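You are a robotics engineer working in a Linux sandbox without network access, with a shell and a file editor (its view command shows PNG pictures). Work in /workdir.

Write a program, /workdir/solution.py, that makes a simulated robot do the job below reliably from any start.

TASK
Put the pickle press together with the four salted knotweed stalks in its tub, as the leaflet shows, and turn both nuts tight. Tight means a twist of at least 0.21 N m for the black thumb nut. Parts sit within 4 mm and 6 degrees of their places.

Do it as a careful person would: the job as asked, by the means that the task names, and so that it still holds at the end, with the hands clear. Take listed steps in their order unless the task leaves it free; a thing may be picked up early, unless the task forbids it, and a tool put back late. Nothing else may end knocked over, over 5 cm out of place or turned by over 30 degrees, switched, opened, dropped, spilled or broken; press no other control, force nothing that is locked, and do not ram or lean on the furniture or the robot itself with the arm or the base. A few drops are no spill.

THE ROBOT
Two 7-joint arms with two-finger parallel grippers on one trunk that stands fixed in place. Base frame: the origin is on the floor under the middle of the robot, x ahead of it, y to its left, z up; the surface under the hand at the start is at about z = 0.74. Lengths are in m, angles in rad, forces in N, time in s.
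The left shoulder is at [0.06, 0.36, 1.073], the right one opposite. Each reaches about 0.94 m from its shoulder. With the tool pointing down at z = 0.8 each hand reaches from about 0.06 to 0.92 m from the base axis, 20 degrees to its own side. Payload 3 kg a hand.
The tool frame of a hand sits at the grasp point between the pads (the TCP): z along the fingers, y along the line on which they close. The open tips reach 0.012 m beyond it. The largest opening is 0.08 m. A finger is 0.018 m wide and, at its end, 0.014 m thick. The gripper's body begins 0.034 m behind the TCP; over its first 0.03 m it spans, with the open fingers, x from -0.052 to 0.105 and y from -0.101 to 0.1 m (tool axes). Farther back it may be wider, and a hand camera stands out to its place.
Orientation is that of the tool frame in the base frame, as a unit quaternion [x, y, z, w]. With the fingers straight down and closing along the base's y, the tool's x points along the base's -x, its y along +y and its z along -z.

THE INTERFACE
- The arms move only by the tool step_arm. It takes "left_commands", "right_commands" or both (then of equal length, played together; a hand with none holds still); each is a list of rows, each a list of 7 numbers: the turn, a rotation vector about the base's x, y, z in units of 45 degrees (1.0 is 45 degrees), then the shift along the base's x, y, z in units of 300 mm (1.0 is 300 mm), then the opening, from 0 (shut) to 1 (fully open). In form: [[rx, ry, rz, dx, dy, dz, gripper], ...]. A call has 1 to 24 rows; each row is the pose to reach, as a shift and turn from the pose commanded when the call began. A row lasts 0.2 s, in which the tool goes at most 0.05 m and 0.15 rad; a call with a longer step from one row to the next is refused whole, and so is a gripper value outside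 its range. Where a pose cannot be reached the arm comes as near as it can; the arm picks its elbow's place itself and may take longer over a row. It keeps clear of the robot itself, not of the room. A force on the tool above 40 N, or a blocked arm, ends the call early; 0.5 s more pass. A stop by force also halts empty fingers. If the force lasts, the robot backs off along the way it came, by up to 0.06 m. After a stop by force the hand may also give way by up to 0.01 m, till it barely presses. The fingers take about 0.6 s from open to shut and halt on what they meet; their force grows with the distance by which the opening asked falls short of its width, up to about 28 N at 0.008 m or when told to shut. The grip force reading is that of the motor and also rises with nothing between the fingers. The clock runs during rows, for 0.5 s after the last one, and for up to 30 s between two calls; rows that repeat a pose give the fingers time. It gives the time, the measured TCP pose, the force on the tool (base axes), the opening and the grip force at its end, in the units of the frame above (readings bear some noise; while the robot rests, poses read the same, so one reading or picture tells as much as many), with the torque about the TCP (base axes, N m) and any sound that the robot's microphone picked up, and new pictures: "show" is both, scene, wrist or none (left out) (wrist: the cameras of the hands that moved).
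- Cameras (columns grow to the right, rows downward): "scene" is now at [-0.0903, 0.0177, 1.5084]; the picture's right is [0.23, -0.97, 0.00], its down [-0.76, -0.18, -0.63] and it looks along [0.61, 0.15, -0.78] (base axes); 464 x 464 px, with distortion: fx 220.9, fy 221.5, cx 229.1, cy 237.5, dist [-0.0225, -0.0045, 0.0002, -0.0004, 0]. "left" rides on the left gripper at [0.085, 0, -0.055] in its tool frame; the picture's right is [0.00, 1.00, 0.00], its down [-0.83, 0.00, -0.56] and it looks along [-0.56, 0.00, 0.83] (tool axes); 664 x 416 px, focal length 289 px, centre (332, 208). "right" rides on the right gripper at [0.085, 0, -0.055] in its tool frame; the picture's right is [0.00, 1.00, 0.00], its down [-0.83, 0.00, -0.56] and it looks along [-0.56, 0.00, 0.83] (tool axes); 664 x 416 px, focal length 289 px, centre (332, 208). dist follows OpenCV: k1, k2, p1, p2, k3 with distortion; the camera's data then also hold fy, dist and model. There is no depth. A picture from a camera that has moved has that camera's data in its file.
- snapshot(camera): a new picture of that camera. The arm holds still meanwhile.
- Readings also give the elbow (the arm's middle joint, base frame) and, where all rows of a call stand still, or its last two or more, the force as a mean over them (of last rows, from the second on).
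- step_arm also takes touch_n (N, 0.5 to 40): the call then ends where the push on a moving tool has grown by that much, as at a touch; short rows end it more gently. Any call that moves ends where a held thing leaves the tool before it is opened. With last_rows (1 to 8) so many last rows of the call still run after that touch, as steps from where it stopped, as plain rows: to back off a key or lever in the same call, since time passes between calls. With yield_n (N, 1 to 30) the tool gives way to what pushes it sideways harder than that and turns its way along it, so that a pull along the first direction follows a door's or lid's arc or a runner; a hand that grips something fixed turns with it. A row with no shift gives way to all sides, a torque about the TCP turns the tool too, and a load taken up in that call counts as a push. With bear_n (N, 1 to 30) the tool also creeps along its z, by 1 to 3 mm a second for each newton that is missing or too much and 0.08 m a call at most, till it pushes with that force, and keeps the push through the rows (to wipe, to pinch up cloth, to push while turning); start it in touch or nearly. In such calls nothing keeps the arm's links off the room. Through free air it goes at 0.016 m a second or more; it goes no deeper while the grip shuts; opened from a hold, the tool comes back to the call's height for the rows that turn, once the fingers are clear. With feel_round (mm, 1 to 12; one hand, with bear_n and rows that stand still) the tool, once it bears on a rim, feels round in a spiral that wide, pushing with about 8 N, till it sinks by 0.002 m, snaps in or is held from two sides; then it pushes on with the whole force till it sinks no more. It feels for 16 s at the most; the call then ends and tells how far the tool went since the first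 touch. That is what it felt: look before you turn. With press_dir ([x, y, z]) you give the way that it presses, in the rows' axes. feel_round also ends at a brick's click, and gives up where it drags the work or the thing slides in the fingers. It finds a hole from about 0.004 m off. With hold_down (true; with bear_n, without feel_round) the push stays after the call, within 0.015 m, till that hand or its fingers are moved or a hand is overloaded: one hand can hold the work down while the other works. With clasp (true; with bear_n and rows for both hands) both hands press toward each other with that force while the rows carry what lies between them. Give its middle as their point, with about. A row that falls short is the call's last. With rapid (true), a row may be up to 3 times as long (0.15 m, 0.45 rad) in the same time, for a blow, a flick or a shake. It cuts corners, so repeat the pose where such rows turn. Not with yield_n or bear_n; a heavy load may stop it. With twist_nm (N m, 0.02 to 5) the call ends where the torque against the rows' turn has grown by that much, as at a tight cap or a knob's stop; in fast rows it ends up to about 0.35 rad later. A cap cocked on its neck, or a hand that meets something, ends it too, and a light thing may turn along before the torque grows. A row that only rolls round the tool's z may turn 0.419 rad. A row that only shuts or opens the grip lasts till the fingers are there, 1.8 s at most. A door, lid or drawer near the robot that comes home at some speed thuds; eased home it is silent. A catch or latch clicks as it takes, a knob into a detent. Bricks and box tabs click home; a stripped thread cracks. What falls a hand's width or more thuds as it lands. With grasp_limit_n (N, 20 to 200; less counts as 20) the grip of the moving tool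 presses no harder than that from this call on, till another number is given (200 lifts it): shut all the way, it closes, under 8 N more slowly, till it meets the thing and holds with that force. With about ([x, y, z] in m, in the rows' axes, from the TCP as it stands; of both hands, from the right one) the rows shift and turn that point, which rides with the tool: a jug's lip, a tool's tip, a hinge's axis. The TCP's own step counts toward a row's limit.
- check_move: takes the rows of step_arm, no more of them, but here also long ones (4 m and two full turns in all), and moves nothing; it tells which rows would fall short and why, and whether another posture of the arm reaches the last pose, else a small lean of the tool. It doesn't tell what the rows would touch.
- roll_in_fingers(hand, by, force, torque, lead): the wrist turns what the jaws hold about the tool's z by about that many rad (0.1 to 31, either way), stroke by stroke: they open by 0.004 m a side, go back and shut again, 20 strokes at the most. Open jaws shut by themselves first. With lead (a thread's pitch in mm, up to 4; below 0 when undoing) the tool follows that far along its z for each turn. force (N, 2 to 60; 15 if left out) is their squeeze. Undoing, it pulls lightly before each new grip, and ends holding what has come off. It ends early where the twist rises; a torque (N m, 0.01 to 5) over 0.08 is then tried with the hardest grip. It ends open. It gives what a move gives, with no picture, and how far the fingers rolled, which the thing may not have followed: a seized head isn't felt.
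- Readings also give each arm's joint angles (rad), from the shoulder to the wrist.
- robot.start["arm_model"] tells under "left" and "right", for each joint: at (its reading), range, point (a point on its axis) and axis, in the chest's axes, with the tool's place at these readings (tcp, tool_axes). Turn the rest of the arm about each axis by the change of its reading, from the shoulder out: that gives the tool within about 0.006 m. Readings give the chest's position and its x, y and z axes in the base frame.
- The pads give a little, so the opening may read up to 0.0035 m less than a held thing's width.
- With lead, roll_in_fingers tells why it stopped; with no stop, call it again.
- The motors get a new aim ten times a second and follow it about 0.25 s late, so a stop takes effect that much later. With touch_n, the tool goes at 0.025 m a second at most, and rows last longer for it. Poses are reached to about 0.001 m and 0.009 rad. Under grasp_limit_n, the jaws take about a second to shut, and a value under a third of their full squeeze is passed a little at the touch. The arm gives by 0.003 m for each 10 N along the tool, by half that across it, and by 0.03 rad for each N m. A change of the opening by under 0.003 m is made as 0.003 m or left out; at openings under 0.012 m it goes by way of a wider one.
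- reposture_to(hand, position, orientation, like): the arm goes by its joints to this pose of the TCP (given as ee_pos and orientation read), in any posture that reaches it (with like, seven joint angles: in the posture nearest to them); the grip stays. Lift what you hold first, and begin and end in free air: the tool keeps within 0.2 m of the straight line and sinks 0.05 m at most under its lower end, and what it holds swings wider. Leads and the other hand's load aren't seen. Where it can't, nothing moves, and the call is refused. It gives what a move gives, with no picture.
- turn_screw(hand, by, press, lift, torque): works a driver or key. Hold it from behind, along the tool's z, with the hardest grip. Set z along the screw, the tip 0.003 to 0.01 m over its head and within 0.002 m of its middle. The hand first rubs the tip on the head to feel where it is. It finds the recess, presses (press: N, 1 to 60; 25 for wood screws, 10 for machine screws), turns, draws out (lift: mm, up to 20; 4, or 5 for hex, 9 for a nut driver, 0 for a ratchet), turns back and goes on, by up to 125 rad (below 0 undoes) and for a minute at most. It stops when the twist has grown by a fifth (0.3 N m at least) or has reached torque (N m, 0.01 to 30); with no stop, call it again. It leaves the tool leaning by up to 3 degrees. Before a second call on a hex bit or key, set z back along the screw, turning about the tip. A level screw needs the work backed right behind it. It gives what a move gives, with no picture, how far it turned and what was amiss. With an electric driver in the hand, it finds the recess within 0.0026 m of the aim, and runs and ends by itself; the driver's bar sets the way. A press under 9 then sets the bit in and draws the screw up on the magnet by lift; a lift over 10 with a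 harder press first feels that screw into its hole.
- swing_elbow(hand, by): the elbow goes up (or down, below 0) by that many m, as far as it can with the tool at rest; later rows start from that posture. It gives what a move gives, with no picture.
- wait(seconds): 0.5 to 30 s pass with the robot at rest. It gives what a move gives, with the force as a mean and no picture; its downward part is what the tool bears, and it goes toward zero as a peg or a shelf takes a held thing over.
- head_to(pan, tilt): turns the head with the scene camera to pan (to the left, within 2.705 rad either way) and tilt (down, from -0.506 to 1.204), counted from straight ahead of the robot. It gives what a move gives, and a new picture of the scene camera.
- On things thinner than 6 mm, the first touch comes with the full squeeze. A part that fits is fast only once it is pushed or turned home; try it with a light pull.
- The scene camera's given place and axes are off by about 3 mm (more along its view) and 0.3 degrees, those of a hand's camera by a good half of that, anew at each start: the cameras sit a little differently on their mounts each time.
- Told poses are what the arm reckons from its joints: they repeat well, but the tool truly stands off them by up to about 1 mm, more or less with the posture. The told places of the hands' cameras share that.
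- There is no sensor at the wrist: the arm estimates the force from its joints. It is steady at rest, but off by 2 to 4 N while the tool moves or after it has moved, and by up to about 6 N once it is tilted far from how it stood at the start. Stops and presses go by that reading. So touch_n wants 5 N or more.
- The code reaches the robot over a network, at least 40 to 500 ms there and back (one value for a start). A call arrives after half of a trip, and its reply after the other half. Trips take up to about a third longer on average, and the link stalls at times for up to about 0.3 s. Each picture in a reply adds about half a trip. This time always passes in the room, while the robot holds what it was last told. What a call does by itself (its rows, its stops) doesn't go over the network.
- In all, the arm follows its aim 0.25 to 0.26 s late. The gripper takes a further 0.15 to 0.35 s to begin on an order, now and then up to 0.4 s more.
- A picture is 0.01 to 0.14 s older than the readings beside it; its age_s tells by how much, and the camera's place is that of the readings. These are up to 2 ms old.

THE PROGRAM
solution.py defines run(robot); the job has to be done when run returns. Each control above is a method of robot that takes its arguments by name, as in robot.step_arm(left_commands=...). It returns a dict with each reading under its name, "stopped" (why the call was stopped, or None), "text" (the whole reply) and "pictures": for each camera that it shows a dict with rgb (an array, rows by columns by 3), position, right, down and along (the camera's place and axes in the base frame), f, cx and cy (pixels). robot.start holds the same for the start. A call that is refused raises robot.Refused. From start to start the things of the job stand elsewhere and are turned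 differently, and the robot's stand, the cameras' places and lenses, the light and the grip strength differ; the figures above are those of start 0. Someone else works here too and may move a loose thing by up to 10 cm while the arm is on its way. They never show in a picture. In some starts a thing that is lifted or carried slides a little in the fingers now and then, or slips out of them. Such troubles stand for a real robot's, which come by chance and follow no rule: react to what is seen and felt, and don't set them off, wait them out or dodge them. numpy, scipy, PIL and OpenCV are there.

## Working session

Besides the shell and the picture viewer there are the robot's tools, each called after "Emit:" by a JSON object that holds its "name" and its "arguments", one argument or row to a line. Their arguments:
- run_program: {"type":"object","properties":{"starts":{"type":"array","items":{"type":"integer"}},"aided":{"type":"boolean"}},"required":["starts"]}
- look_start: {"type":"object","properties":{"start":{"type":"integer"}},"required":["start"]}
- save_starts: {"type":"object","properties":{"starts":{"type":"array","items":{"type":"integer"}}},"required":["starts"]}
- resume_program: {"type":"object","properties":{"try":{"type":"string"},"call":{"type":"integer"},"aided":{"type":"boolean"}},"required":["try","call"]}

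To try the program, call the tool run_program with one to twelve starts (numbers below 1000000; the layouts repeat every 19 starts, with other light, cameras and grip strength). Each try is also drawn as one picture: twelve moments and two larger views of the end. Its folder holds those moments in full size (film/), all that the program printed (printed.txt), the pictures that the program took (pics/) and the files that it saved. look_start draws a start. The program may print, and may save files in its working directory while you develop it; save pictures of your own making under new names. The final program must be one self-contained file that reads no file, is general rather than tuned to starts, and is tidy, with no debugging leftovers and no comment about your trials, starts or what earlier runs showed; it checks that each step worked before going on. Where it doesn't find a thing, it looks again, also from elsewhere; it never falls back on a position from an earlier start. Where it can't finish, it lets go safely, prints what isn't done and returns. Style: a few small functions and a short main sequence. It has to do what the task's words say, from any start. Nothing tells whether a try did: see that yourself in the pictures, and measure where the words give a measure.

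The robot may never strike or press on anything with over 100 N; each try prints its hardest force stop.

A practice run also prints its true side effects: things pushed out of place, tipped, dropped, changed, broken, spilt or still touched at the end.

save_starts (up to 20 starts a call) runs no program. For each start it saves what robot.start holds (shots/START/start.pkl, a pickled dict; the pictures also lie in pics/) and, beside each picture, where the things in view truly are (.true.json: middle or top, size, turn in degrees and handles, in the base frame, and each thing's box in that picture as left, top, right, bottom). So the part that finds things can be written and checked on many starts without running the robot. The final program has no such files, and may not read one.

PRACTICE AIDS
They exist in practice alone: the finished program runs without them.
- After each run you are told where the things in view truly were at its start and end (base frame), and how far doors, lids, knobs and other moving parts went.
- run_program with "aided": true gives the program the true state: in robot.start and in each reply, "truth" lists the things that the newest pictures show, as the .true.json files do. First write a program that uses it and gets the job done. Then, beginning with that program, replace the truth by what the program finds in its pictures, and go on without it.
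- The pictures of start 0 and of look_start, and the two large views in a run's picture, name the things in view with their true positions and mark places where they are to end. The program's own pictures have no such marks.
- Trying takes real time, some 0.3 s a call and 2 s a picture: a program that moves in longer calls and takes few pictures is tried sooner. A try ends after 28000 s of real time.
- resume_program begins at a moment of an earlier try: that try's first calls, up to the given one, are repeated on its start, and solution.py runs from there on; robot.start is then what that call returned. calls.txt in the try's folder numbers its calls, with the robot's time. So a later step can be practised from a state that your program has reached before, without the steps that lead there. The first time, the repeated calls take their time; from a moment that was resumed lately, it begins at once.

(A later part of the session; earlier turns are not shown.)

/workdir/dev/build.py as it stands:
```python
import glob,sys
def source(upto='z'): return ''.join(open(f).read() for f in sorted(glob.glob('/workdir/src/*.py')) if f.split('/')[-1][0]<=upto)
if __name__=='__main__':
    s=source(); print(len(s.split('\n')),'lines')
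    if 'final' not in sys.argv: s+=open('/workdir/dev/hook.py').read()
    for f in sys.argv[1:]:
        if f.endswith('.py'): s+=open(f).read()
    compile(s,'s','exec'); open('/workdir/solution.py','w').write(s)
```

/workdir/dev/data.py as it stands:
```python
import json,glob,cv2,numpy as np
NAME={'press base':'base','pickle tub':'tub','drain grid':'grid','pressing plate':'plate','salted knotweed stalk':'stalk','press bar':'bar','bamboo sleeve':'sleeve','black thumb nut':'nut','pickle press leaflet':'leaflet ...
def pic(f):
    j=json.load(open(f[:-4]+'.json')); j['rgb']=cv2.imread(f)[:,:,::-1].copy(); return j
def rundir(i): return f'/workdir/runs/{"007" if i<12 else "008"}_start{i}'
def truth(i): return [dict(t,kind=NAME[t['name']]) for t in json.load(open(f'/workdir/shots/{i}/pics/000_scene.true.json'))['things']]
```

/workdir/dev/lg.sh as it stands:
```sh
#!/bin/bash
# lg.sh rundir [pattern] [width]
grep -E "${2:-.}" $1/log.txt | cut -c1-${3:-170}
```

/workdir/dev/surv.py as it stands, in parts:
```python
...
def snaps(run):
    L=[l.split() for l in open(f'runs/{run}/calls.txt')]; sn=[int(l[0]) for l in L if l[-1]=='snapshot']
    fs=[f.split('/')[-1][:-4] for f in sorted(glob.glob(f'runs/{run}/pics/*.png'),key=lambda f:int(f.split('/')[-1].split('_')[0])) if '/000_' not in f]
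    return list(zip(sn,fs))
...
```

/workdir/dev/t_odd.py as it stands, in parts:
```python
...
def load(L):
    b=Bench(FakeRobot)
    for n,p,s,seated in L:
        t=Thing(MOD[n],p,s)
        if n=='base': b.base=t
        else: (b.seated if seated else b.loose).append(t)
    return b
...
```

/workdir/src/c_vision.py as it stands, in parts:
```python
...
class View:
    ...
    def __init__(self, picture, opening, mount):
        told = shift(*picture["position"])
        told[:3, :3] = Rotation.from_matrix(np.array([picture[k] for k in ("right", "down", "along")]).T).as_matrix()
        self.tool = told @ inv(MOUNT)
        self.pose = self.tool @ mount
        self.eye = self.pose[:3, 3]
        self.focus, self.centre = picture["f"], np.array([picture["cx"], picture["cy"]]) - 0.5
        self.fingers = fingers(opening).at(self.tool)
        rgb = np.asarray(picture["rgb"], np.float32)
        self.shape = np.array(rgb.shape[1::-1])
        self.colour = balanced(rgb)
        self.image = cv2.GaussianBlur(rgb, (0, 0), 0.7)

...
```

View /workdir/runs/035_start80/film.png

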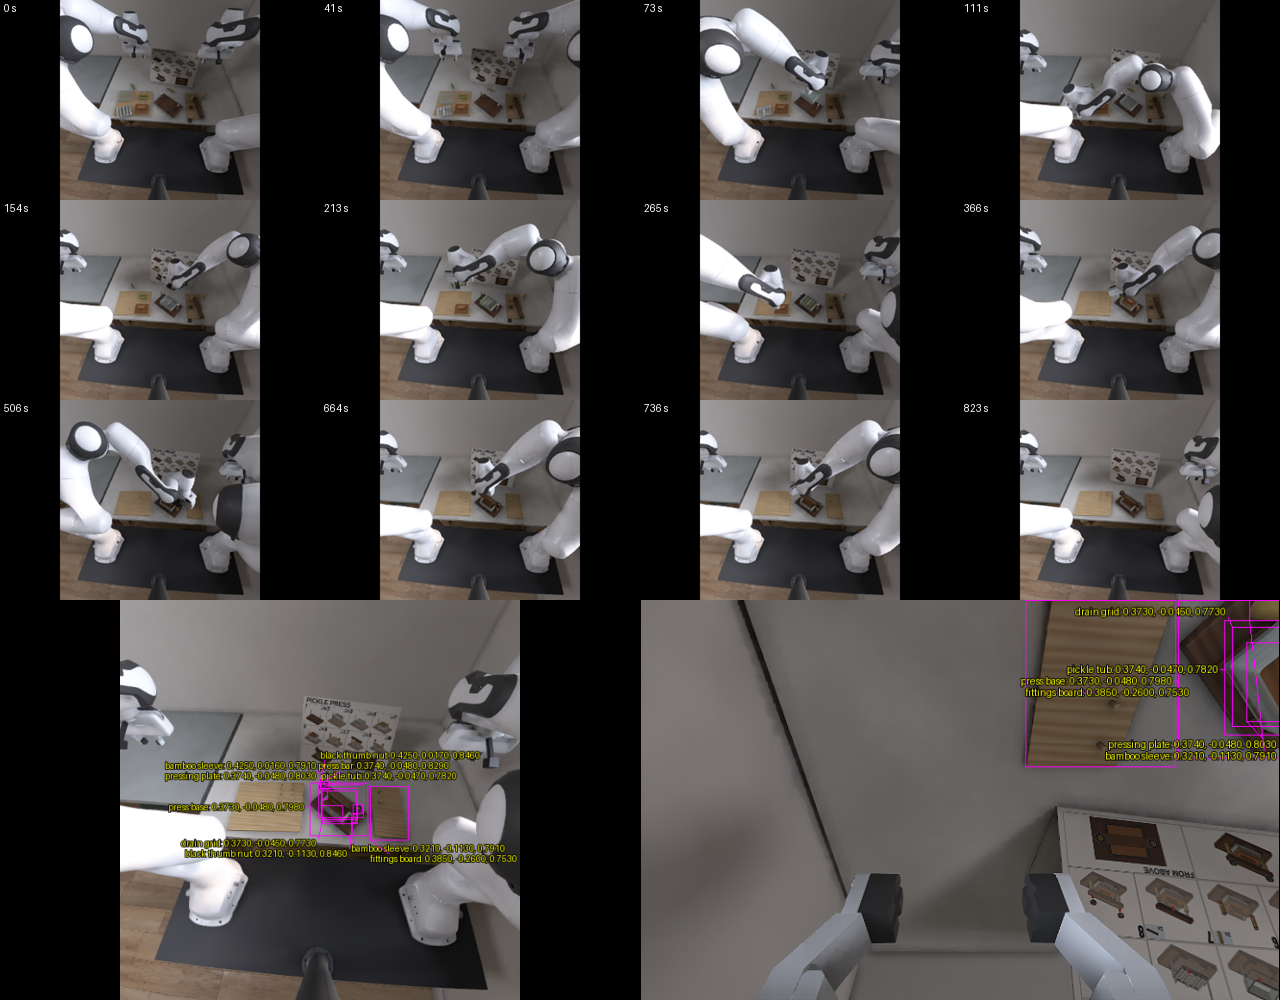

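```bash
cd /workdir; ls runs/035_start80 runs/035_start80/film; cat runs/035_start80/printed.txt; sed -n 1,40p runs/035_start80/calls.txt | cut -c1-200; grep -n -i "force" runs/035_start77/calls.txt runs/035_start80/calls.txt | cut -c1-260 | head
```

```text
runs/035_start80:
calls.txt
film
film.png
pics
printed.txt
solution.py

runs/035_start80/film:
00_0s.png
01_41s.png
02_73s.png
03_111s.png
04_154s.png
05_213s.png
06_265s.png
07_366s.png
08_506s.png
09_664s.png
10_736s.png
11_823s.png
Taking stock again: the fingers met something on their way to the tub.
The press is put together and both nuts are tight.
1 1.3 s step_arm
2 1.6 s snapshot
3 3.9 s step_arm
4 4.2 s snapshot
5 6.2 s step_arm
6 6.5 s snapshot
7 9.3 s step_arm
8 9.6 s snapshot
9 18.5 s step_arm
10 18.8 s check_move
11 22.2 s step_arm
12 23.4 s step_arm
13 23.7 s snapshot
14 25.0 s step_arm
15 26.0 s step_arm
16 27.4 s step_arm
17 28.7 s step_arm
18 30.6 s step_arm
19 32.0 s step_arm
20 35.3 s step_arm
21 35.6 s snapshot
22 38.8 s step_arm
23 40.6 s step_arm
24 40.9 s snapshot
25 43.0 s step_arm
26 43.4 s snapshot
27 45.3 s step_arm
28 45.6 s snapshot
29 53.4 s step_arm
30 53.7 s check_move
31 57.1 s step_arm
32 59.1 s step_arm
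33 59.4 s snapshot
34 61.2 s step_arm
35 62.2 s step_arm
36 64.0 s step_arm
37 65.4 s step_arm
38 67.0 s step_arm
39 70.1 s step_arm
40 72.9 s step_arm
```

```bash
cd /workdir && cat > dev/mont.py <<'EOF'
# mont.py out run:x:y ... : per run, the close view with most green at the tub, and the last close view
import sys,glob,json,numpy as np,cv2
from PIL import Image
tiles=[]
for a in sys.argv[2:]:
    run,x,y=a.split(':'); p=np.array([float(x),float(y),0.778]); best=(0,None); last=None
    for f in sorted(glob.glob(f'runs/{run}/pics/*.png')):
        if 'scene' in f: continue
        j=json.load(open(f[:-4]+'.json')); j=j.get('camera',j)
        if 'position' not in j: continue
        d=p-j['position']; z=d@j['along']
        if z<0.05 or z>0.3: continue
        u,v=j['cx']+j['f']*(d@j['right'])/z,j['cy']+j['f']*(d@j['down'])/z
        if not(60<u<600 and 40<v<380): continue
        im=np.array(Image.open(f).convert('RGB')); r=j['f']*0.085/z
        M=np.array([[105/r,0,105-u*105/r],[0,105/r,105-v*105/r]])
        c=cv2.warpAffine(im,M,(210,210),flags=cv2.INTER_CUBIC); cf=c.astype(float)+4
        g=((np.log(cf[...,0])-1.55*np.log(cf[...,1])+0.55*np.log(cf[...,2])<-0.16)&(cf.mean(2)>35))[35:175,35:175].sum()
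        if g>best[0]: best=(g,c,f)
        r*=1.5; last=cv2.warpAffine(im,np.array([[105/r,0,105-u*105/r],[0,105/r,125-v*105/r]]),(210,210),flags=cv2.INTER_CUBIC)
    t=np.hstack([best[1],last]); t=np.clip(t*(120/max(60,np.median(t))),0,255).astype(np.uint8); cv2.putText(t,run.split('start')[1],(4,16),0,0.55,(255,255,0),2); tiles.append(t)
while len(tiles)%3: tiles.append(tiles[0]*0)
Image.fromarray(np.vstack([np.hstack(tiles[i:i+3]) for i in range(0,len(tiles),3)])).save(sys.argv[1])
EOF
cat runs/035_start80/pics/013_*.json | head -c 500; python3 dev/mont.py /tmp/m35.png 035_start75:.533:-.052 035_start76:.46:.002 035_start77:.364:-.032 035_start78:.398:.009 035_start79:.415:-.008 035_start80:.373:-.048 035_start81:.403:-.01 035_start82:.47:-.036 035_start83:.436:-.002 035_start84:.511:-.006 035_start85:.462:-.003 035_start86:.36:-.097
```

```text
cat: 'runs/035_start80/pics/013_*.json': No such file or directory
```

View /tmp/m35.png

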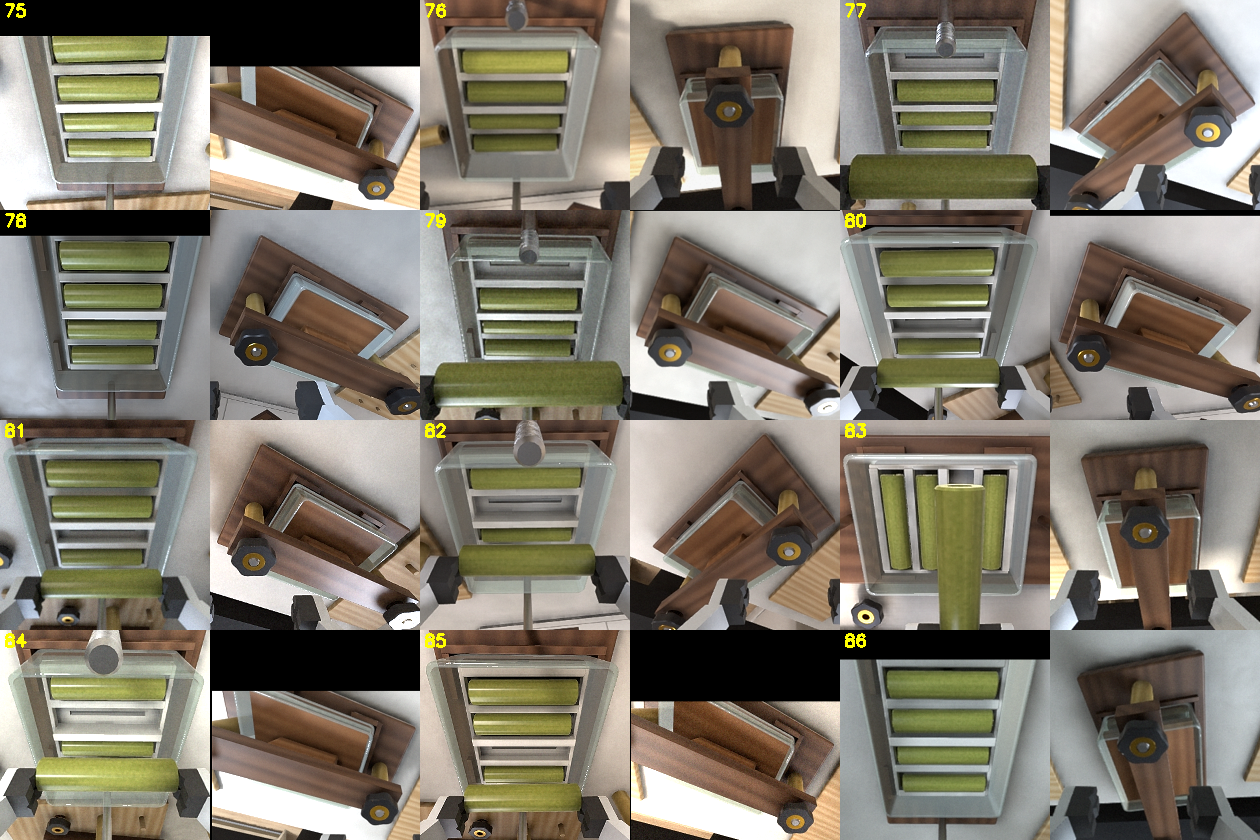

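```bash
cd /workdir && sed -i 's/if g>best\[0\]: best=(g,c,f)/if g>0.5*best[0] and np.linalg.norm(np.cross(np.cross(j["right"],[0,0,1]),[0,0,1]))>0: best=(max(g,best[0]),c,f)/' dev/mont.py && python3 dev/mont.py /tmp/m35.png 035_start75:.533:-.052 035_start76:.46:.002 035_start77:.364:-.032 035_start78:.398:.009 035_start79:.415:-.008 035_start80:.373:-.048 035_start81:.403:-.01 035_start82:.47:-.036 035_start83:.436:-.002 035_start84:.511:-.006 035_start85:.462:-.003 035_start86:.36:-.097
```

```text
(no output)
```

View /tmp/m35.png

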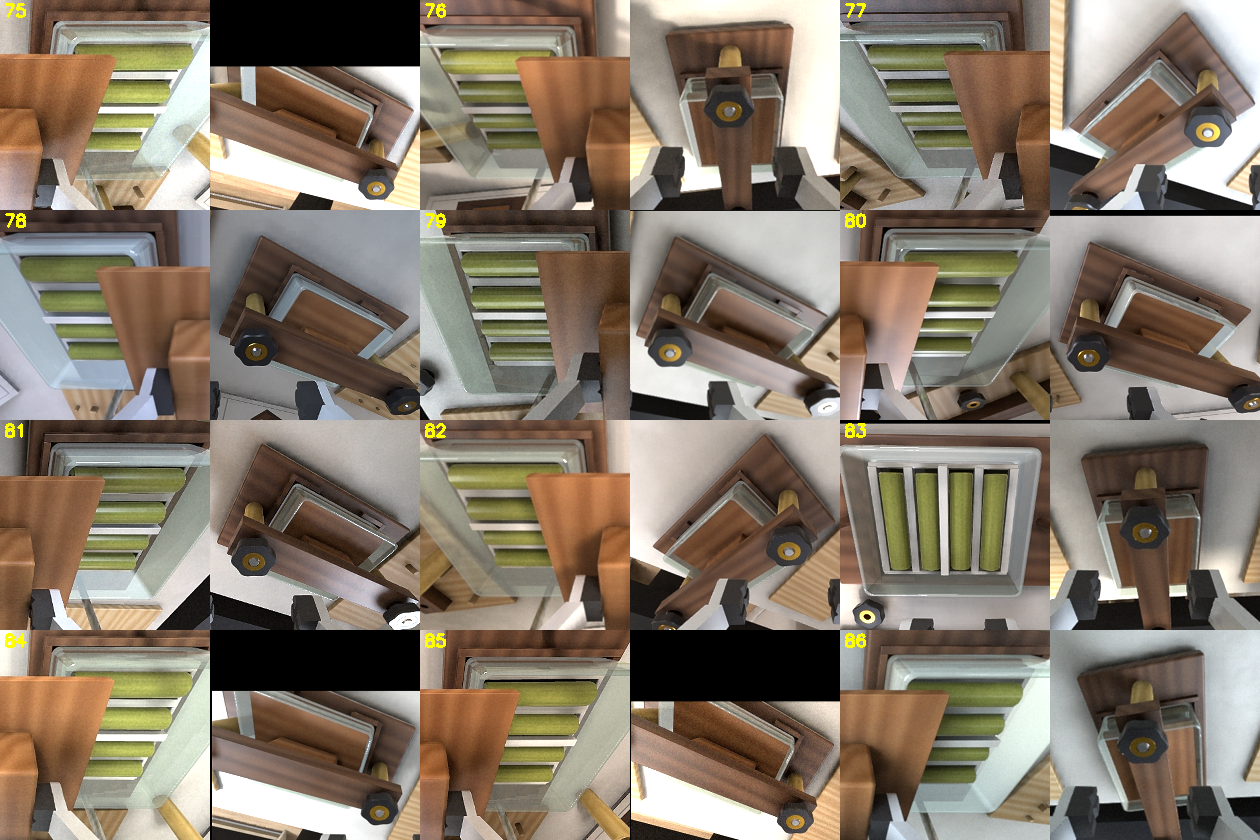

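```bash
cd /workdir && cp solution.py /tmp/final_v6.py && python3 dev/build.py
```

```text
1696 lines
```

Emit:
{"name": "run_program", "arguments": {
  "starts": [77,80,87,88,89,90,91,92,93],
  "aided": true
}}

```text
start 77: the program ran to its end; ended at 636 s after 493 calls; force stops 0; side effects: none; picture: runs/036_start77/film.png
truly, at the start (base frame, m): press base middle [0.366, -0.033, 0.798], turned 161.0 degrees; pickle tub middle [0.445, 0.315, 0.771], turned -88.0 degrees; drain grid middle [0.292, 0.309, 0.758], turned -111.0 degrees; pressing plate middle [0.292, 0.138, 0.767], turned 15.0 degrees; salted knotweed stalk middle [0.4, 0.163, 0.757], turned -88.0 degrees; salted knotweed stalk middle [0.542, 0.024, 0.748], turned 64.0 degrees; salted knotweed stalk middle [0.456, 0.165, 0.757], turned -88.0 degrees; salted knotweed stalk middle [0.596, 0.204, 0.749], turned 94.0 degrees; press bar middle [0.385, -0.295, 0.757], turned 0.0 degrees; bamboo sleeve middle [0.536, -0.145, 0.771], turned -143.0 degrees; bamboo sleeve middle [0.43, -0.242, 0.78], turned -118.0 degrees; black thumb nut middle [0.376, -0.245, 0.757], turned 107.0 degrees; black thumb nut middle [0.241, -0.231, 0.748], turned -179.0 degrees; pickle press leaflet middle [0.702, -0.01, 0.873], turned -94.0 degrees; fittings board middle [0.385, -0.26, 0.753], turned -90.0 degrees; pickling board middle [0.384, 0.238, 0.749], turned -88.0 degrees
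truly, at the end (base frame, m): press base middle [0.362, -0.032, 0.798], turned 157.0 degrees; pickle tub middle [0.362, -0.031, 0.782], turned -23.0 degrees; drain grid middle [0.362, -0.033, 0.773], turned 156.0 degrees; pressing plate middle [0.362, -0.031, 0.803], turned -24.0 degrees; salted knotweed stalk middle [0.397, -0.047, 0.776], turned 66.0 degrees; press bar middle [0.362, -0.032, 0.829], turned -23.0 degrees; bamboo sleeve middle [0.439, -0.065, 0.791], turned -107.0 degrees; bamboo sleeve middle [0.287, 0.001, 0.791], turned -113.0 degrees; black thumb nut middle [0.439, -0.065, 0.846], turned 88.0 degrees; black thumb nut middle [0.286, 0.001, 0.846], turned 98.0 degrees; fittings board middle [0.385, -0.26, 0.753], turned -90.0 degrees
The press is put together and both nuts are tight.

start 80: the program ran to its end; ended at 775 s after 495 calls; force stops 1, the hardest at 40 N; side effects: none; picture: runs/036_start80/film.png
truly, at the start (base frame, m): press base middle [0.371, -0.043, 0.798], turned 53.0 degrees; pickle tub middle [0.425, 0.341, 0.771], turned 105.0 degrees; drain grid middle [0.279, 0.318, 0.758], turned 110.0 degrees; pressing plate middle [0.315, 0.178, 0.767], turned -87.0 degrees; salted knotweed stalk middle [0.556, 0.305, 0.748], turned -148.0 degrees; salted knotweed stalk middle [0.422, 0.183, 0.757], turned -87.0 degrees; salted knotweed stalk middle [0.45, 0.185, 0.757], turned -87.0 degrees; salted knotweed stalk middle [0.538, -0.062, 0.748], turned -117.0 degrees; press bar middle [0.365, -0.294, 0.757], turned -170.0 degrees; bamboo sleeve middle [0.473, -0.36, 0.771], turned -104.0 degrees; bamboo sleeve middle [0.42, -0.23, 0.78], turned -90.0 degrees; black thumb nut middle [0.355, -0.23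, 0.757], turned 90.0 degrees; black thumb nut middle [0.24, -0.213, 0.748], turned 13.0 degrees; pickle press leaflet middle [0.707, -0.07, 0.873], turned -98.0 degrees; fittings board middle [0.385, -0.26, 0.753], turned -90.0 degrees; pickling board middle [0.377, 0.256, 0.749], turned -87.0 degrees
truly, at the end (base frame, m): press base middle [0.371, -0.048, 0.798], turned 49.0 degrees; pickle tub middle [0.37, -0.048, 0.782], turned 49.0 degrees; drain grid middle [0.37, -0.049, 0.773], turned 49.0 degrees; pressing plate middle [0.371, -0.049, 0.803], turned -131.0 degrees; salted knotweed stalk middle [0.345, -0.078, 0.776], turned 139.0 degrees; press bar middle [0.371, -0.049, 0.829], turned -131.0 degrees; bamboo sleeve middle [0.425, 0.014, 0.791], turned -106.0 degrees; bamboo sleeve middle [0.316, -0.11, 0.791], turned -131.0 degrees; black thumb nut middle [0.316, -0.11, 0.846], turned 42.0 degrees; black thumb nut middle [0.425, 0.014, 0.846], turned 106.0 degrees; fittings board middle [0.385, -0.26, 0.753], turned -90.0 degrees
The press is put together and both nuts are tight.

start 87: the program ran to its end; ended at 670 s after 490 calls; force stops 0; side effects: none; picture: runs/036_start87/film.png
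truly, at the start (base frame, m): press base middle [0.557, -0.01, 0.798], turned 177.0 degrees; pickle tub middle [0.649, 0.393, 0.771], turned -114.0 degrees; drain grid middle [0.466, 0.373, 0.758], turned 22.0 degrees; pressing plate middle [0.474, 0.168, 0.767], turned -115.0 degrees; salted knotweed stalk middle [0.576, 0.234, 0.757], turned -87.0 degrees; salted knotweed stalk middle [0.604, 0.235, 0.757], turned -87.0 degrees; salted knotweed stalk middle [0.681, 0.254, 0.757], turned -134.0 degrees; salted knotweed stalk middle [0.677, 0.136, 0.753], turned 71.0 degrees; press bar middle [0.533, -0.235, 0.757], turned 3.0 degrees; bamboo sleeve middle [0.646, -0.165, 0.78], turned 170.0 degrees; bamboo sleeve middle [0.565, -0.168, 0.78], turned -87.0 degrees; black thumb nut middle [0.515, -0.176, 0.757], turned -91.0 degrees; black thumb nut middle [0.464, -0.172, 0.757], turned 40.0 degrees; fittings board middle [0.531, -0.2, 0.753], turned -87.0 degrees; pickling board middle [0.56, 0.308, 0.749], turned -87.0 degrees; pickle press leaflet middle [0.842, 0.01, 0.873], turned -95.0 degrees
truly, at the end (base frame, m): press base middle [0.559, -0.008, 0.798], turned 176.0 degrees; pickle tub middle [0.559, -0.007, 0.782], turned 176.0 degrees; drain grid middle [0.56, -0.009, 0.773], turned -4.0 degrees; pressing plate middle [0.559, -0.007, 0.803], turned -4.0 degrees; salted knotweed stalk middle [0.52, -0.004, 0.776], turned -94.0 degrees; salted knotweed stalk middle [0.546, -0.007, 0.776], turned -94.0 degrees; salted knotweed stalk middle [0.598, -0.011, 0.776], turned -94.0 degrees; salted knotweed stalk middle [0.573, -0.009, 0.776], turned 86.0 degrees; press bar middle [0.559, -0.007, 0.829], turned -4.0 degrees; bamboo sleeve middle [0.641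, -0.013, 0.791], turned 137.0 degrees; bamboo sleeve middle [0.476, -0.003, 0.791], turned -59.0 degrees; black thumb nut middle [0.476, -0.002, 0.846], turned -126.0 degrees; black thumb nut middle [0.642, -0.013, 0.846], turned -9.0 degrees; fittings board middle [0.531, -0.2, 0.753], turned -87.0 degrees; pickling board middle [0.56, 0.308, 0.749], turned -87.0 degrees
The press is put together and both nuts are tight.

start 88: the program ran to its end; ended at 817 s after 521 calls; force stops 0; side effects: none; picture: runs/036_start88/film.png
truly, at the start (base frame, m): press base middle [0.404, 0.002, 0.798], turned -89.0 degrees; pickle tub middle [0.471, 0.36, 0.771], turned 99.0 degrees; drain grid middle [0.319, 0.33, 0.758], turned -33.0 degrees; pressing plate middle [0.313, 0.201, 0.767], turned 0.0 degrees; salted knotweed stalk middle [0.398, 0.21, 0.757], turned -90.0 degrees; salted knotweed stalk middle [0.553, 0.092, 0.748], turned -92.0 degrees; salted knotweed stalk middle [0.454, 0.21, 0.757], turned -90.0 degrees; salted knotweed stalk middle [0.608, 0.203, 0.749], turned 72.0 degrees; press bar middle [0.381, -0.251, 0.757], turned 6.0 degrees; bamboo sleeve middle [0.491, -0.362, 0.771], turned 128.0 degrees; bamboo sleeve middle [0.409, -0.182, 0.78], turned -84.0 degrees; black thumb nut middle [0.333, -0.171, 0.757], turned -40.0 degrees; black thumb nut middle [0.273, -0.089, 0.748], turned -102.0 degrees; pickle press leaflet middle [0.715, -0.021, 0.873], turned -88.0 degrees; pickling board middle [0.385, 0.285, 0.749], turned -90.0 degrees; fittings board middle [0.377, -0.216, 0.753], turned -84.0 degrees
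truly, at the end (base frame, m): press base middle [0.403, 0.001, 0.798], turned -94.0 degrees; pickle tub middle [0.402, 0.0, 0.782], turned 86.0 degrees; drain grid middle [0.401, 0.001, 0.773], turned -94.0 degrees; pressing plate middle [0.402, 0.0, 0.803], turned 86.0 degrees; press bar middle [0.403, 0.0, 0.829], turned 86.0 degrees; bamboo sleeve middle [0.398, -0.083, 0.791], turned 110.0 degrees; bamboo sleeve middle [0.408, 0.083, 0.791], turned -89.0 degrees; black thumb nut middle [0.397, -0.082, 0.846], turned -38.0 degrees; black thumb nut middle [0.408, 0.083, 0.846], turned -105.0 degrees; fittings board middle [0.377, -0.216, 0.753], turned -84.0 degrees; pickling board middle [0.385, 0.285, 0.749], turned -90.0 degrees
Taking stock again: the plate is not where it was.
The press is put together and both nuts are tight.

start 89: the program ran to its end; ended at 791 s after 541 calls; force stops 0; side effects: none; picture: runs/036_start89/film.png
truly, at the start (base frame, m): press base middle [0.391, -0.057, 0.798], turned -95.0 degrees; pickle tub middle [0.607, 0.34, 0.762], turned 118.0 degrees; drain grid middle [0.303, 0.345, 0.758], turned -66.0 degrees; pressing plate middle [0.298, 0.181, 0.767], turned -167.0 degrees; salted knotweed stalk middle [0.398, 0.16, 0.757], turned -90.0 degrees; salted knotweed stalk middle [0.426, 0.16, 0.757], turned -90.0 degrees; salted knotweed stalk middle [0.454, 0.16, 0.757], turned -90.0 degrees; salted knotweed stalk middle [0.552, 0.182, 0.748], turned -109.0 degrees; press bar middle [0.385, -0.295, 0.757], turned 0.0 degrees; bamboo sleeve middle [0.497, -0.112, 0.771], turned -61.0 degrees; bamboo sleeve middle [0.42, -0.23, 0.78], turned -90.0 degrees; black thumb nut middle [0.354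, -0.211, 0.757], turned 135.0 degrees; black thumb nut middle [0.265, -0.135, 0.748], turned -173.0 degrees; pickling board middle [0.385, 0.235, 0.749], turned -90.0 degrees; pickle press leaflet middle [0.718, -0.074, 0.873], turned -97.0 degrees; fittings board middle [0.385, -0.26, 0.753], turned -90.0 degrees
truly, at the end (base frame, m): press base middle [0.391, -0.057, 0.798], turned -98.0 degrees; pickle tub middle [0.391, -0.058, 0.782], turned 82.0 degrees; drain grid middle [0.391, -0.058, 0.773], turned 82.0 degrees; pressing plate middle [0.39, -0.057, 0.803], turned -98.0 degrees; salted knotweed stalk middle [0.386, -0.096, 0.776], turned 172.0 degrees; press bar middle [0.391, -0.058, 0.829], turned 82.0 degrees; bamboo sleeve middle [0.402, 0.025, 0.791], turned -74.0 degrees; bamboo sleeve middle [0.38, -0.14, 0.791], turned -98.0 degrees; black thumb nut middle [0.38, -0.139, 0.846], turned 80.0 degrees; black thumb nut middle [0.403, 0.025, 0.846], turned 136.0 degrees; fittings board middle [0.385, -0.26, 0.753], turned -90.0 degrees
The press is put together and both nuts are tight.

start 90: the program ran to its end; ended at 830 s after 527 calls; force stops 0; side effects: none; picture: runs/036_start90/film.png
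truly, at the start (base frame, m): press base middle [0.546, -0.102, 0.798], turned -98.0 degrees; pickle tub middle [0.783, 0.281, 0.762], turned 132.0 degrees; drain grid middle [0.51, 0.328, 0.758], turned 114.0 degrees; pressing plate middle [0.452, 0.12, 0.767], turned -33.0 degrees; salted knotweed stalk middle [0.548, 0.11, 0.757], turned -90.0 degrees; salted knotweed stalk middle [0.576, 0.11, 0.757], turned -90.0 degrees; salted knotweed stalk middle [0.717, 0.102, 0.749], turned -125.0 degrees; salted knotweed stalk middle [0.673, -0.018, 0.748], turned -46.0 degrees; press bar middle [0.539, -0.357, 0.757], turned 7.0 degrees; bamboo sleeve middle [0.693, -0.277, 0.75], turned -83.0 degrees; bamboo sleeve middle [0.567, -0.288, 0.78], turned -83.0 degrees; black thumb nut middle [0.502, -0.295, 0.757], turned 97.0 degrees; black thumb nut middle [0.409, -0.035, 0.748], turned 10.0 degrees; pickling board middle [0.535, 0.185, 0.749], turned -90.0 degrees; fittings board middle [0.535, -0.322, 0.753], turned -83.0 degrees; pickle press leaflet middle [0.826, -0.108, 0.873], turned -89.0 degrees
truly, at the end (base frame, m): press base middle [0.541, -0.098, 0.798], turned -100.0 degrees; pickle tub middle [0.541, -0.097, 0.782], turned 80.0 degrees; drain grid middle [0.541, -0.097, 0.773], turned -100.0 degrees; pressing plate middle [0.541, -0.097, 0.803], turned -101.0 degrees; salted knotweed stalk middle [0.534, -0.136, 0.776], turned -10.0 degrees; press bar middle [0.542, -0.099, 0.829], turned 79.0 degrees; bamboo sleeve middle [0.556, -0.017, 0.791], turned 93.0 degrees; bamboo sleeve middle [0.525, -0.18, 0.791], turned -64.0 degrees; black thumb nut middle [0.526, -0.18, 0.846], turned 17.0 degrees; black thumb nut middle [0.556, -0.017, 0.846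], turned 17.0 degrees; fittings board middle [0.535, -0.322, 0.753], turned -83.0 degrees
The press is put together and both nuts are tight.

start 91: the program ran to its end; ended at 735 s after 531 calls; force stops 0; side effects: none; picture: runs/036_start91/film.png
truly, at the start (base frame, m): press base middle [0.372, -0.114, 0.798], turned 171.0 degrees; pickle tub middle [0.53, 0.292, 0.77], turned -82.0 degrees; drain grid middle [0.391, 0.33, 0.758], turned -179.0 degrees; pressing plate middle [0.303, 0.176, 0.767], turned 14.0 degrees; salted knotweed stalk middle [0.43, 0.131, 0.757], turned -80.0 degrees; salted knotweed stalk middle [0.458, 0.136, 0.757], turned -80.0 degrees; salted knotweed stalk middle [0.486, 0.141, 0.757], turned -80.0 degrees; salted knotweed stalk middle [0.513, 0.146, 0.757], turned -80.0 degrees; press bar middle [0.385, -0.345, 0.757], turned 0.0 degrees; bamboo sleeve middle [0.535, -0.129, 0.771], turned -153.0 degrees; bamboo sleeve middle [0.396, -0.295, 0.78], turned -40.0 degrees; black thumb nut middle [0.336, -0.273, 0.757], turned 0.0 degrees; black thumb nut middle [0.345, -0.437, 0.748], turned -50.0 degrees; fittings board middle [0.385, -0.31, 0.753], turned -90.0 degrees; pickling board middle [0.404, 0.203, 0.749], turned -80.0 degrees; pickle press leaflet middle [0.685, -0.143, 0.873], turned -91.0 degrees
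truly, at the end (base frame, m): press base middle [0.374, -0.112, 0.798], turned 171.0 degrees; pickle tub middle [0.374, -0.112, 0.782], turned -9.0 degrees; drain grid middle [0.375, -0.112, 0.773], turned 171.0 degrees; pressing plate middle [0.374, -0.112, 0.803], turned -9.0 degrees; salted knotweed stalk middle [0.337, -0.106, 0.776], turned -99.0 degrees; salted knotweed stalk middle [0.362, -0.109, 0.776], turned -99.0 degrees; salted knotweed stalk middle [0.413, -0.118, 0.776], turned -99.0 degrees; salted knotweed stalk middle [0.387, -0.114, 0.776], turned -99.0 degrees; press bar middle [0.375, -0.112, 0.829], turned -9.0 degrees; bamboo sleeve middle [0.293, -0.099, 0.791], turned -163.0 degrees; bamboo sleeve middle [0.456, -0.126, 0.791], turned -2.0 degrees; black thumb nut middle [0.456, -0.126, 0.846], turned -13.0 degrees; black thumb nut middle [0.292, -0.099, 0.846], turned -67.0 degrees; fittings board middle [0.385, -0.31, 0.753], turned -90.0 degrees; pickle press leaflet middle [0.685, -0.143, 0.873], turned -91.0 degrees
Taking stock again: the sleeve slipped out of the fingers.
Taking stock again: the nut slipped out of the fingers.
The press is put together and both nuts are tight.

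start 92: the program ran to its end; ended at 765 s after 522 calls; force stops 0; side effects: none; picture: runs/036_start92/film.png
truly, at the start (base frame, m): press base middle [0.45, -0.11, 0.798], turned -83.0 degrees; pickle tub middle [0.499, 0.26, 0.771], turned -90.0 degrees; drain grid middle [0.369, 0.26, 0.758], turned -90.0 degrees; pressing plate middle [0.356, 0.08, 0.767], turned 9.0 degrees; salted knotweed stalk middle [0.448, 0.11, 0.757], turned -90.0 degrees; salted knotweed stalk middle [0.587, 0.065, 0.748], turned -110.0 degrees; salted knotweed stalk middle [0.613, 0.214, 0.748], turned 146.0 degrees; salted knotweed stalk middle [0.592, -0.16, 0.748], turned -76.0 degrees; press bar middle [0.429, -0.352, 0.757], turned -179.0 degrees; bamboo sleeve middle [0.594, -0.24, 0.771], turned 151.0 degrees; bamboo sleeve middle [0.468, -0.277, 0.78], turned -89.0 degrees; black thumb nut middle [0.405, -0.299, 0.757], turned 63.0 degrees; black thumb nut middle [0.333, -0.154, 0.748], turned 48.0 degrees; fittings board middle [0.433, -0.308, 0.753], turned -89.0 degrees; pickling board middle [0.435, 0.185, 0.749], turned -90.0 degrees; pickle press leaflet middle [0.754, -0.124, 0.873], turned -82.0 degrees
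truly, at the end (base frame, m): press base middle [0.452, -0.111, 0.798], turned -84.0 degrees; pickle tub middle [0.451, -0.112, 0.782], turned -84.0 degrees; drain grid middle [0.451, -0.113, 0.773], turned 96.0 degrees; pressing plate middle [0.451, -0.111, 0.803], turned -84.0 degrees; salted knotweed stalk middle [0.45, -0.099, 0.776], turned 7.0 degrees; salted knotweed stalk middle [0.447, -0.073, 0.776], turned -174.0 degrees; salted knotweed stalk middle [0.453, -0.126, 0.776], turned -174.0 degrees; salted knotweed stalk middle [0.455, -0.152, 0.776], turned 6.0 degrees; press bar middle [0.452, -0.112, 0.829], turned -85.0 degrees; bamboo sleeve middle [0.46, -0.194, 0.791], turned 164.0 degrees; bamboo sleeve middle [0.444, -0.029, 0.791], turned -81.0 degrees; black thumb nut middle [0.46, -0.194, 0.846], turned 36.0 degrees; black thumb nut middle [0.443, -0.029, 0.846], turned 47.0 degrees; fittings board middle [0.433, -0.308, 0.753], turned -89.0 degrees
The press is put together and both nuts are tight.

start 93: the program ran to its end; ended at 744 s after 536 calls; force stops 0; side effects: none; picture: runs/036_start93/film.png
truly, at the start (base frame, m): press base middle [0.462, -0.116, 0.798], turned -90.0 degrees; pickle tub middle [0.505, 0.296, 0.771], turned 180.0 degrees; drain grid middle [0.344, 0.284, 0.758], turned -138.0 degrees; pressing plate middle [0.353, 0.116, 0.767], turned 75.0 degrees; salted knotweed stalk middle [0.567, -0.039, 0.748], turned -65.0 degrees; salted knotweed stalk middle [0.476, 0.11, 0.757], turned -90.0 degrees; salted knotweed stalk middle [0.57, 0.152, 0.756], turned -172.0 degrees; salted knotweed stalk middle [0.604, 0.206, 0.748], turned 34.0 degrees; press bar middle [0.435, -0.345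, 0.757], turned 0.0 degrees; bamboo sleeve middle [0.584, -0.118, 0.771], turned 29.0 degrees; bamboo sleeve middle [0.47, -0.28, 0.78], turned -90.0 degrees; black thumb nut middle [0.423, -0.289, 0.757], turned -85.0 degrees; black thumb nut middle [0.33, -0.159, 0.748], turned -85.0 degrees; pickle press leaflet middle [0.757, -0.102, 0.873], turned -98.0 degrees; fittings board middle [0.435, -0.31, 0.753], turned -90.0 degrees; pickling board middle [0.435, 0.185, 0.749], turned -90.0 degrees
truly, at the end (base frame, m): press base middle [0.462, -0.119, 0.798], turned -91.0 degrees; pickle tub middle [0.462, -0.12, 0.782], turned 89.0 degrees; drain grid middle [0.461, -0.119, 0.773], turned 89.0 degrees; pressing plate middle [0.462, -0.12, 0.803], turned 89.0 degrees; press bar middle [0.463, -0.12, 0.829], turned 89.0 degrees; bamboo sleeve middle [0.46, -0.202, 0.791], turned 21.0 degrees; bamboo sleeve middle [0.464, -0.036, 0.791], turned -112.0 degrees; black thumb nut middle [0.46, -0.202, 0.846], turned -159.0 degrees; black thumb nut middle [0.464, -0.036, 0.846], turned -99.0 degrees; fittings board middle [0.435, -0.31, 0.753], turned -90.0 degrees
The press is put together and both nuts are tight.
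```

```bash
cd /workdir && python3 dev/final.py runs/036_* 2>&1 | cut -c1-220; dev/lg.sh runs/036_start80 'TIGHTEN|draw_up|nut height|40 N|force' 260 | tail -22; for d in runs/036_*; do echo $d; dev/lg.sh $d 'SHORT|TUCK|restanced|insert False|propped' 150; done
```

```text
036_start77 tub  0.1,-0.3 grid  0.2, 1.2 plate  0.4,-0.9 stalks  0.9, 0.1 |  0.9, 0.3 |  0.4, 1.0 |  1.0, 0.3  max 1.2
036_start80 tub -0.6, 0.8 grid -1.4, 0.1 plate -0.8,-0.6 stalks -0.8,-0.5 | -2.2,-0.7 | -1.0,-0.3 | -1.7,-1.2  max 2.3
036_start87 tub -0.6,-0.4 grid -1.1, 0.9 plate  0.0,-0.3 stalks -0.8, 0.7 | -1.7, 0.1 | -0.6,-0.3 |  0.2,-1.7  max 1.7
036_start88 tub  0.4,-1.0 grid  0.1,-1.3 plate  1.0,-0.3 stalks  0.1,-2.5 |  1.1,-1.6 |  0.1,-1.7 |  0.1,-0.8  max 2.5
036_start89 tub  1.1,-0.5 grid  1.0, 0.1 plate  0.2,-1.7 stalks  1.6, 0.1 | -0.2, 0.2 |  1.0, 1.0 | -0.3, 0.4  max 1.7
036_start90 tub -1.0,-0.2 grid -1.0,-0.2 plate -1.0,-0.2 stalks -0.3, 0.2 | -1.3, 0.5 | -0.8,-0.2 | -0.5, 0.4  max 1.4
036_start91 tub  0.0, 0.0 grid -1.0,-0.2 plate  0.0, 0.0 stalks -0.5,-0.2 | -0.2,-0.1 | -0.7,-1.1 | -1.5,-0.1  max 1.5
036_start92 tub  0.9,-1.1 grid  1.2,-1.1 plate -0.1,-1.0 stalks  0.7,-1.0 |  0.9,-0.1 |  2.1, 0.1 |  2.1,-1.3  max 2.5
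036_start93 tub  1.0, 0.0 grid  0.0,-1.0 plate  1.0, 0.0 stalks  0.0,-0.3 |  0.0,-1.2 |  1.0, 0.2 |  1.0, 0.7  max 1.4
[60 92s]   step {'touch_n': 8} stopped in row 1 (right hand): the force on the tool changed by as much as was asked; the   T 0.05 F [-1.3, -0.1, 2.7] w 0.0063 q7 -1.012 z 0.7811
[63 95s]   step {'touch_n': 8} stopped in row 1 (right hand): the force on the tool changed by as much as was asked; the   T 0.03 F [-1.0, -0.6, 0.5] w 0.0063 q7 -1.016 z 0.7812
[176 254s]   step {'touch_n': 8} stopped in row 1 (left hand): the force on the tool changed by as much as was asked; the c  T 0.07 F [-0.3, 0.3, 1.9] w 0.0233 q7 -1.023 z 0.8166
[199 286s]   step {'touch_n': 8} stopped in row 3 (left hand): the force on the tool changed by as much as was asked; the c  T 0.03 F [0.7, -0.3, -0.5] w 0.02 q7 -1.155 z 0.8243
[222 322s]   step {'touch_n': 8} stopped in row 3 (right hand): the force on the tool changed by as much as was asked; the   T -0.05 F [-3.5, 1.2, 1.8] w 0.0196 q7 0.902 z 0.8232
[242 357s]   step {'touch_n': 8} stopped in row 1 (right hand): the force on the tool changed by as much as was asked; the   T 0.03 F [-0.3, -0.1, 0.0] w 0.0314 q7 0.257 z 0.8433
[243 359s]   step {'touch_n': 8} stopped in row 1 (right hand): the force on the tool changed by as much as was asked; the   T -0.11 F [-2.2, -1.1, 2.3] w 0.0314 q7 0.286 z 0.8378
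[264 392s]   step {'touch_n': 8} stopped in row 4 (right hand): the force on the tool passed its limit at 40 N (the reading  T -0.08 F [-2.6, -0.1, -1.6] w 0.0281 q7 -1.051 z 0.863
[291 434s] TIGHTEN
[293 437s]  nut height 7.68 count 7.55
[356 550s]  draw_up False idle 0.10 turned 78 -0.16 -0.17 -0.18' -0.18' -0.18' -0.07' -0.02' 0.00' -0.08' -0.07' -0.08' 0.02' 0.07' 0.08' w 0.0278 Fz -0.2
[374 573s]  draw_up True idle 0.10 turned 32 0.08 0.10 0.15 0.16' 0.28' 0.33 0.31 0.28 0.29 0.55 0.49 0.67 w 0.0278 Fz 3.3
[377 576s]  nut height 0.38 count -0.07
[377 576s] TIGHTEN
[383 590s]  nut height 7.63 count 7.55
[447 705s]  draw_up False idle 0.09 turned 78 -0.06 -0.07 -0.08' -0.26' -0.03' -0.08' -0.04' 0.01' -0.12' -0.08' -0.09' -0.03' -0.06' -0.03' w 0.0278 Fz 1.1
[466 730s]  draw_up True idle 0.09 turned 32 0.07 -0.03 0.08 0.17' 0.24' 0.35 0.45 0.38 0.40 0.42 0.42 0.63 w 0.0281 Fz -6.4
[469 733s]  nut height 0.45 count -0.07
[469 733s] TIGHTEN
[474 745s]  nut height -0.14 count -0.07
[490 766s]  draw_up True idle 0.04 turned 6 0.67 0.68 0.53 w 0.0281 Fz -0.8
[493 768s]  nut height 0.56 count -0.09
runs/036_start77
[8 6s]  propped stalk 0.73->0.90 d[-0.2  0.4  1.7] r[3.9 7.  0.2] err[-1.  -0.1  0.5] yaw64 err[-1.3  0.3  2.2] yaw64
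runs/036_start80
runs/036_start87
[8 7s]  propped stalk 0.68->0.81 d[-0.6 -0.   1.6] r[2.7 6.1 1.1] err[1.  0.2 0.3] yaw71 err[0.4 0.1 1.9] yaw71
[8 7s]  propped sleeve 0.66->0.89 d[ 5.7  1.1 -6.7] r[ -3.1  -9.  -18.5] err[-4.   1.  -1.8] yaw170 err[ 1.7  2.1 -8.4] yaw170
runs/036_start88
[291 433s]   TUCK swing_elbow right [0.0649, -0.4529, 1.3862]
runs/036_start89
[35 61s]  insert False d[-2.5  3.3 21.5] r[ 3.4  4.  -0.2]
[36 62s]   SHORT left [ 0.44  -0.06   0.917] d[  -0.1    0.  -102.7] r[0. 0. 0.] [0.592, 0.513, 0.236, 2.084, -0.162, 0.653, -0.731]
[44 70s]   SHORT left [ 0.445 -0.066  0.804] d[-6.1  7.4  0.2] r[-0.   0.   0.3] [0.7, 0.527, 0.131, 2.077, -0.093, 0.642, -0.768]
[274 389s]   TUCK swing_elbow right [0.0719, -0.438, 1.39]
runs/036_start90
[259 400s]   TUCK swing_elbow right [-0.0529, -0.421, 1.3732]
runs/036_start91
runs/036_start92
[31 52s]  insert False d[ 4.6 -4.2 17.7] r[ 0.2 -0.   0.2]
runs/036_start93
[279 367s]  insert False d[-1.6  0.2 44.6] r[ 0.  -0.2 -0. ]
```

```bash
cd /workdir && awk -F'[][ ]' '$2>5 && $2<62' runs/036_start89/log.txt | cut -c1-260 | sed 's/stopped in row/row/; s/the force on the tool//; s/changed by as much as was asked; the//'; echo; awk -F'[][ ]' '$2>258 && $2<272' runs/036_start80/log.txt | cut -c1-230
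```

```text
[8 7s] identify True lea0.80 pic0.85 fit0.95 pla0.90 bar0.84 gri0.84 tub0.70 sta0.80 sta0.78 sta0.76 sta0.76 nut0.94 nut0.88 sle0.90 sle0.85 seated 0 | 
[10 22s] PICK tub left at [0.609 0.34  0.74 ] g[0] cost 0.3 lean 0,0
[13 27s]  refit tub m0.61/0.59 d[-1.  -0.2 -0.1] r[-0.5 -0.7  0.8] err[0.3 0.2 0.2] yaw118
[17 33s]  picked True 0.0028
[20 38s]  refit tub held m0.55/0.71 d[ 0.  -0.1 -0.3] r[ 0.7 -0.1 -0.1] err[0.4 0.3 0.5] yaw85
[20 38s]  refit press m0.44/0.45 d[ 0.6  0.8 -0. ] r[ 0.  -0.1  0. ] err[ 0.7 -0.8 -0. ] yaw-95
[26 48s] identify True lea0.80 pic0.85 fit0.95 pla0.90 bar0.84 gri0.84 sta0.80 sta0.78 sta0.76 sta0.76 nut0.94 nut0.88 sle0.90 sle0.85 seated 0 | 
[29 55s]  refit tub held m0.71/0.71 d[ 0.1 -0.1 -0.3] r[ 0.3 -0.1  0.1] err[ 0.3 -0.3 -0.6] yaw85
[29 55s]  refit press m0.47/0.49 d[ 1.2  0.6 -0. ] r[ 0.  -0.1  0. ] err[ 0.8 -0.6 -0. ] yaw-95
[29 55s]  refit base m0.48 d[ 0.1  0.1 -0. ] r[ 0.  -0.1  0. ] err[ 0.9 -0.5 -0. ] yaw-95
[31 56s]  refit tub held m0.70/0.75 d[ 0.1 -0.5 -0.5] r[-0.7 -0.1  0.1] err[-0.1  0.2 -0.1] yaw85
[31 56s]  refit press m0.62/0.62 d[-0.4  0.1 -0. ] r[-0.1  0.  -0.1] err[ 0.6 -0.3 -0. ] yaw-95
[31 56s]  refit base m0.62 d[-0.   0.  -0.1] r[-0.1  0.  -0. ] err[ 0.6 -0.3 -0.1] yaw-95
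[34 60s]  lead_in False d[-0.3  1.4 14.6] r[ 3.4  4.  -0.2]
[35 61s]  insert False d[-2.5  3.3 21.5] r[ 3.4  4.  -0.2]
[36 62s]   SHORT left [ 0.44  -0.06   0.917] d[  -0.1    0.  -102.7] r[0. 0. 0.] [0.592, 0.513, 0.236, 2.084, -0.162, 0.653, -0.731]
[38 63s]  refit tub held m0.68/0.74 d[0.  0.3 0. ] r[ 0.7 -0.  -0.1] err[-0.3  0.4 -0.7] yaw85
[38 63s]  refit press m0.48/0.47 d[ 0.3 -0.2  0. ] r[-0.1 -0.1  0.1] err[ 0.8 -0.4  0. ] yaw-95
[38 63s]  refit base m0.47 d[ 0. -0.  0.] r[-0.1 -0.  -0. ] err[ 0.8 -0.4  0. ] yaw-95
[40 65s]  refit tub held m0.65/0.71 d[-0.1 -0.3 -0.2] r[-0.5  0.2  0. ] err[ 0.1 -0.1 -1.2] yaw85
[40 65s]  refit press m0.59/0.60 d[-0.3  0.2  0. ] r[-0.1  0.  -0.2] err[ 0.6 -0.3  0. ] yaw-95
[40 65s]  refit base m0.60 d[-0. -0. -0.] r[-0.1  0.  -0. ] err[ 0.6 -0.3 -0. ] yaw-95
[44 70s]   SHORT left [ 0.445 -0.066  0.804] d[-6.1  7.4  0.2] r[-0.   0.   0.3] [0.7, 0.527, 0.131, 2.077, -0.093, 0.642, -0.768]
[50 76s]   step {'touch_n': 8} row 1 (left hand):   c  T 0.01 F [-0.6, -1.1, 0.2] w 0.0028 q7 -0.75 z 0.7974
[50 76s]  lead_in True d[-0.1 -0.5 -0.1] r[-0.2  0.   0.2]
[50 76s]  insert True d[-0.1 -0.7 -0. ] r[-0.2  0.   0.2]
[54 80s]  refit press m0.69/0.67 d[-0.2 -0.2  0.1] r[ 0.   0.1 -0.4] err[-0.5 -0.5  0.1] yaw-95
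[54 80s]  refit base m0.68 d[ 0.1  0.1 -0. ] r[ 0.   0.  -0.2] err[-0.5 -0.4 -0. ] yaw-95
[54 80s]  refit tub m0.76/0.80 d[ 0.7 -0.3  0.5] r[0.1 0.1 0.6] err[ 0.2 -0.7  0.6] yaw85
[56 83s] PICK grid left at [0.303 0.345 0.749] g[3] cost 1.9 lean 12,12
[61 97s]  refit grid m0.91 d[-0.2  0.2 -0.2] r[ 0.3  0.2 -0. ] err[ 0.1 -0.   0.5] yaw-66

[260 386s]  refit nut held m0.91 d[0.  0.5 0.4] r[ 0.4  0.  -0.3] err[ 0.1 -0.3 -0.1] yaw83
[260 386s]  refit press m0.78/0.78 d[ 0.3  0.4 -0.1] r[ 0.1 -0.  -0.2] err[ 0.6  0.1 -0.1] yaw53
[260 386s]  refit base m0.89 d[ 0.1  0.1 -0.1] r[ 0.  -0.1  0.1] err[ 0.5  0.3 -0.1] yaw53
[262 389s]  refit nut held m0.92 d[-0.   0.1  0.1] r[0.2 0.1 0.1] err[-0.4  0.4  0.2] yaw83
[262 389s]  refit press m0.74/0.74 d[-0.2  0.4 -0. ] r[ 0.1 -0.1 -0. ] err[ 0.4  0.6 -0. ] yaw53
[262 389s]  refit base m0.86 d[ 0.   0.  -0.1] r[ 0.1 -0.1  0. ] err[ 0.4  0.7 -0.1] yaw53
[264 392s]   step {'touch_n': 8} stopped in row 4 (right hand): the force on the tool passed its limit at 40 N (the reading  T -0.08 F [-2.6, -0.1, -1.6] w 0.0281 q7 -1.051 z 0.863
[264 392s]  insert True d[-0.3 -0.4  0.3] r[ 0.2 -0.1 -0.1]
[268 397s]  refit press m0.81 d[-0.  -0.5 -0. ] r[ 0.  -0.1 -0.1] err[ 0.4  0.2 -0. ] yaw53
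[268 397s]  refit base m0.92 d[-0.  -0.1 -0.1] r[ 0.  -0.   0.1] err[ 0.4  0.2 -0.1] yaw53
[268 397s]  refit nut m0.93 d[-0.2 -0.1 -0. ] r[ 0.1 -0.1  0.3] err[-0.4 -0.5  0.2] yaw83
[270 401s] PICK nut left at [ 0.24  -0.213  0.74 ] g[0] cost 1.0 lean 0,0
```

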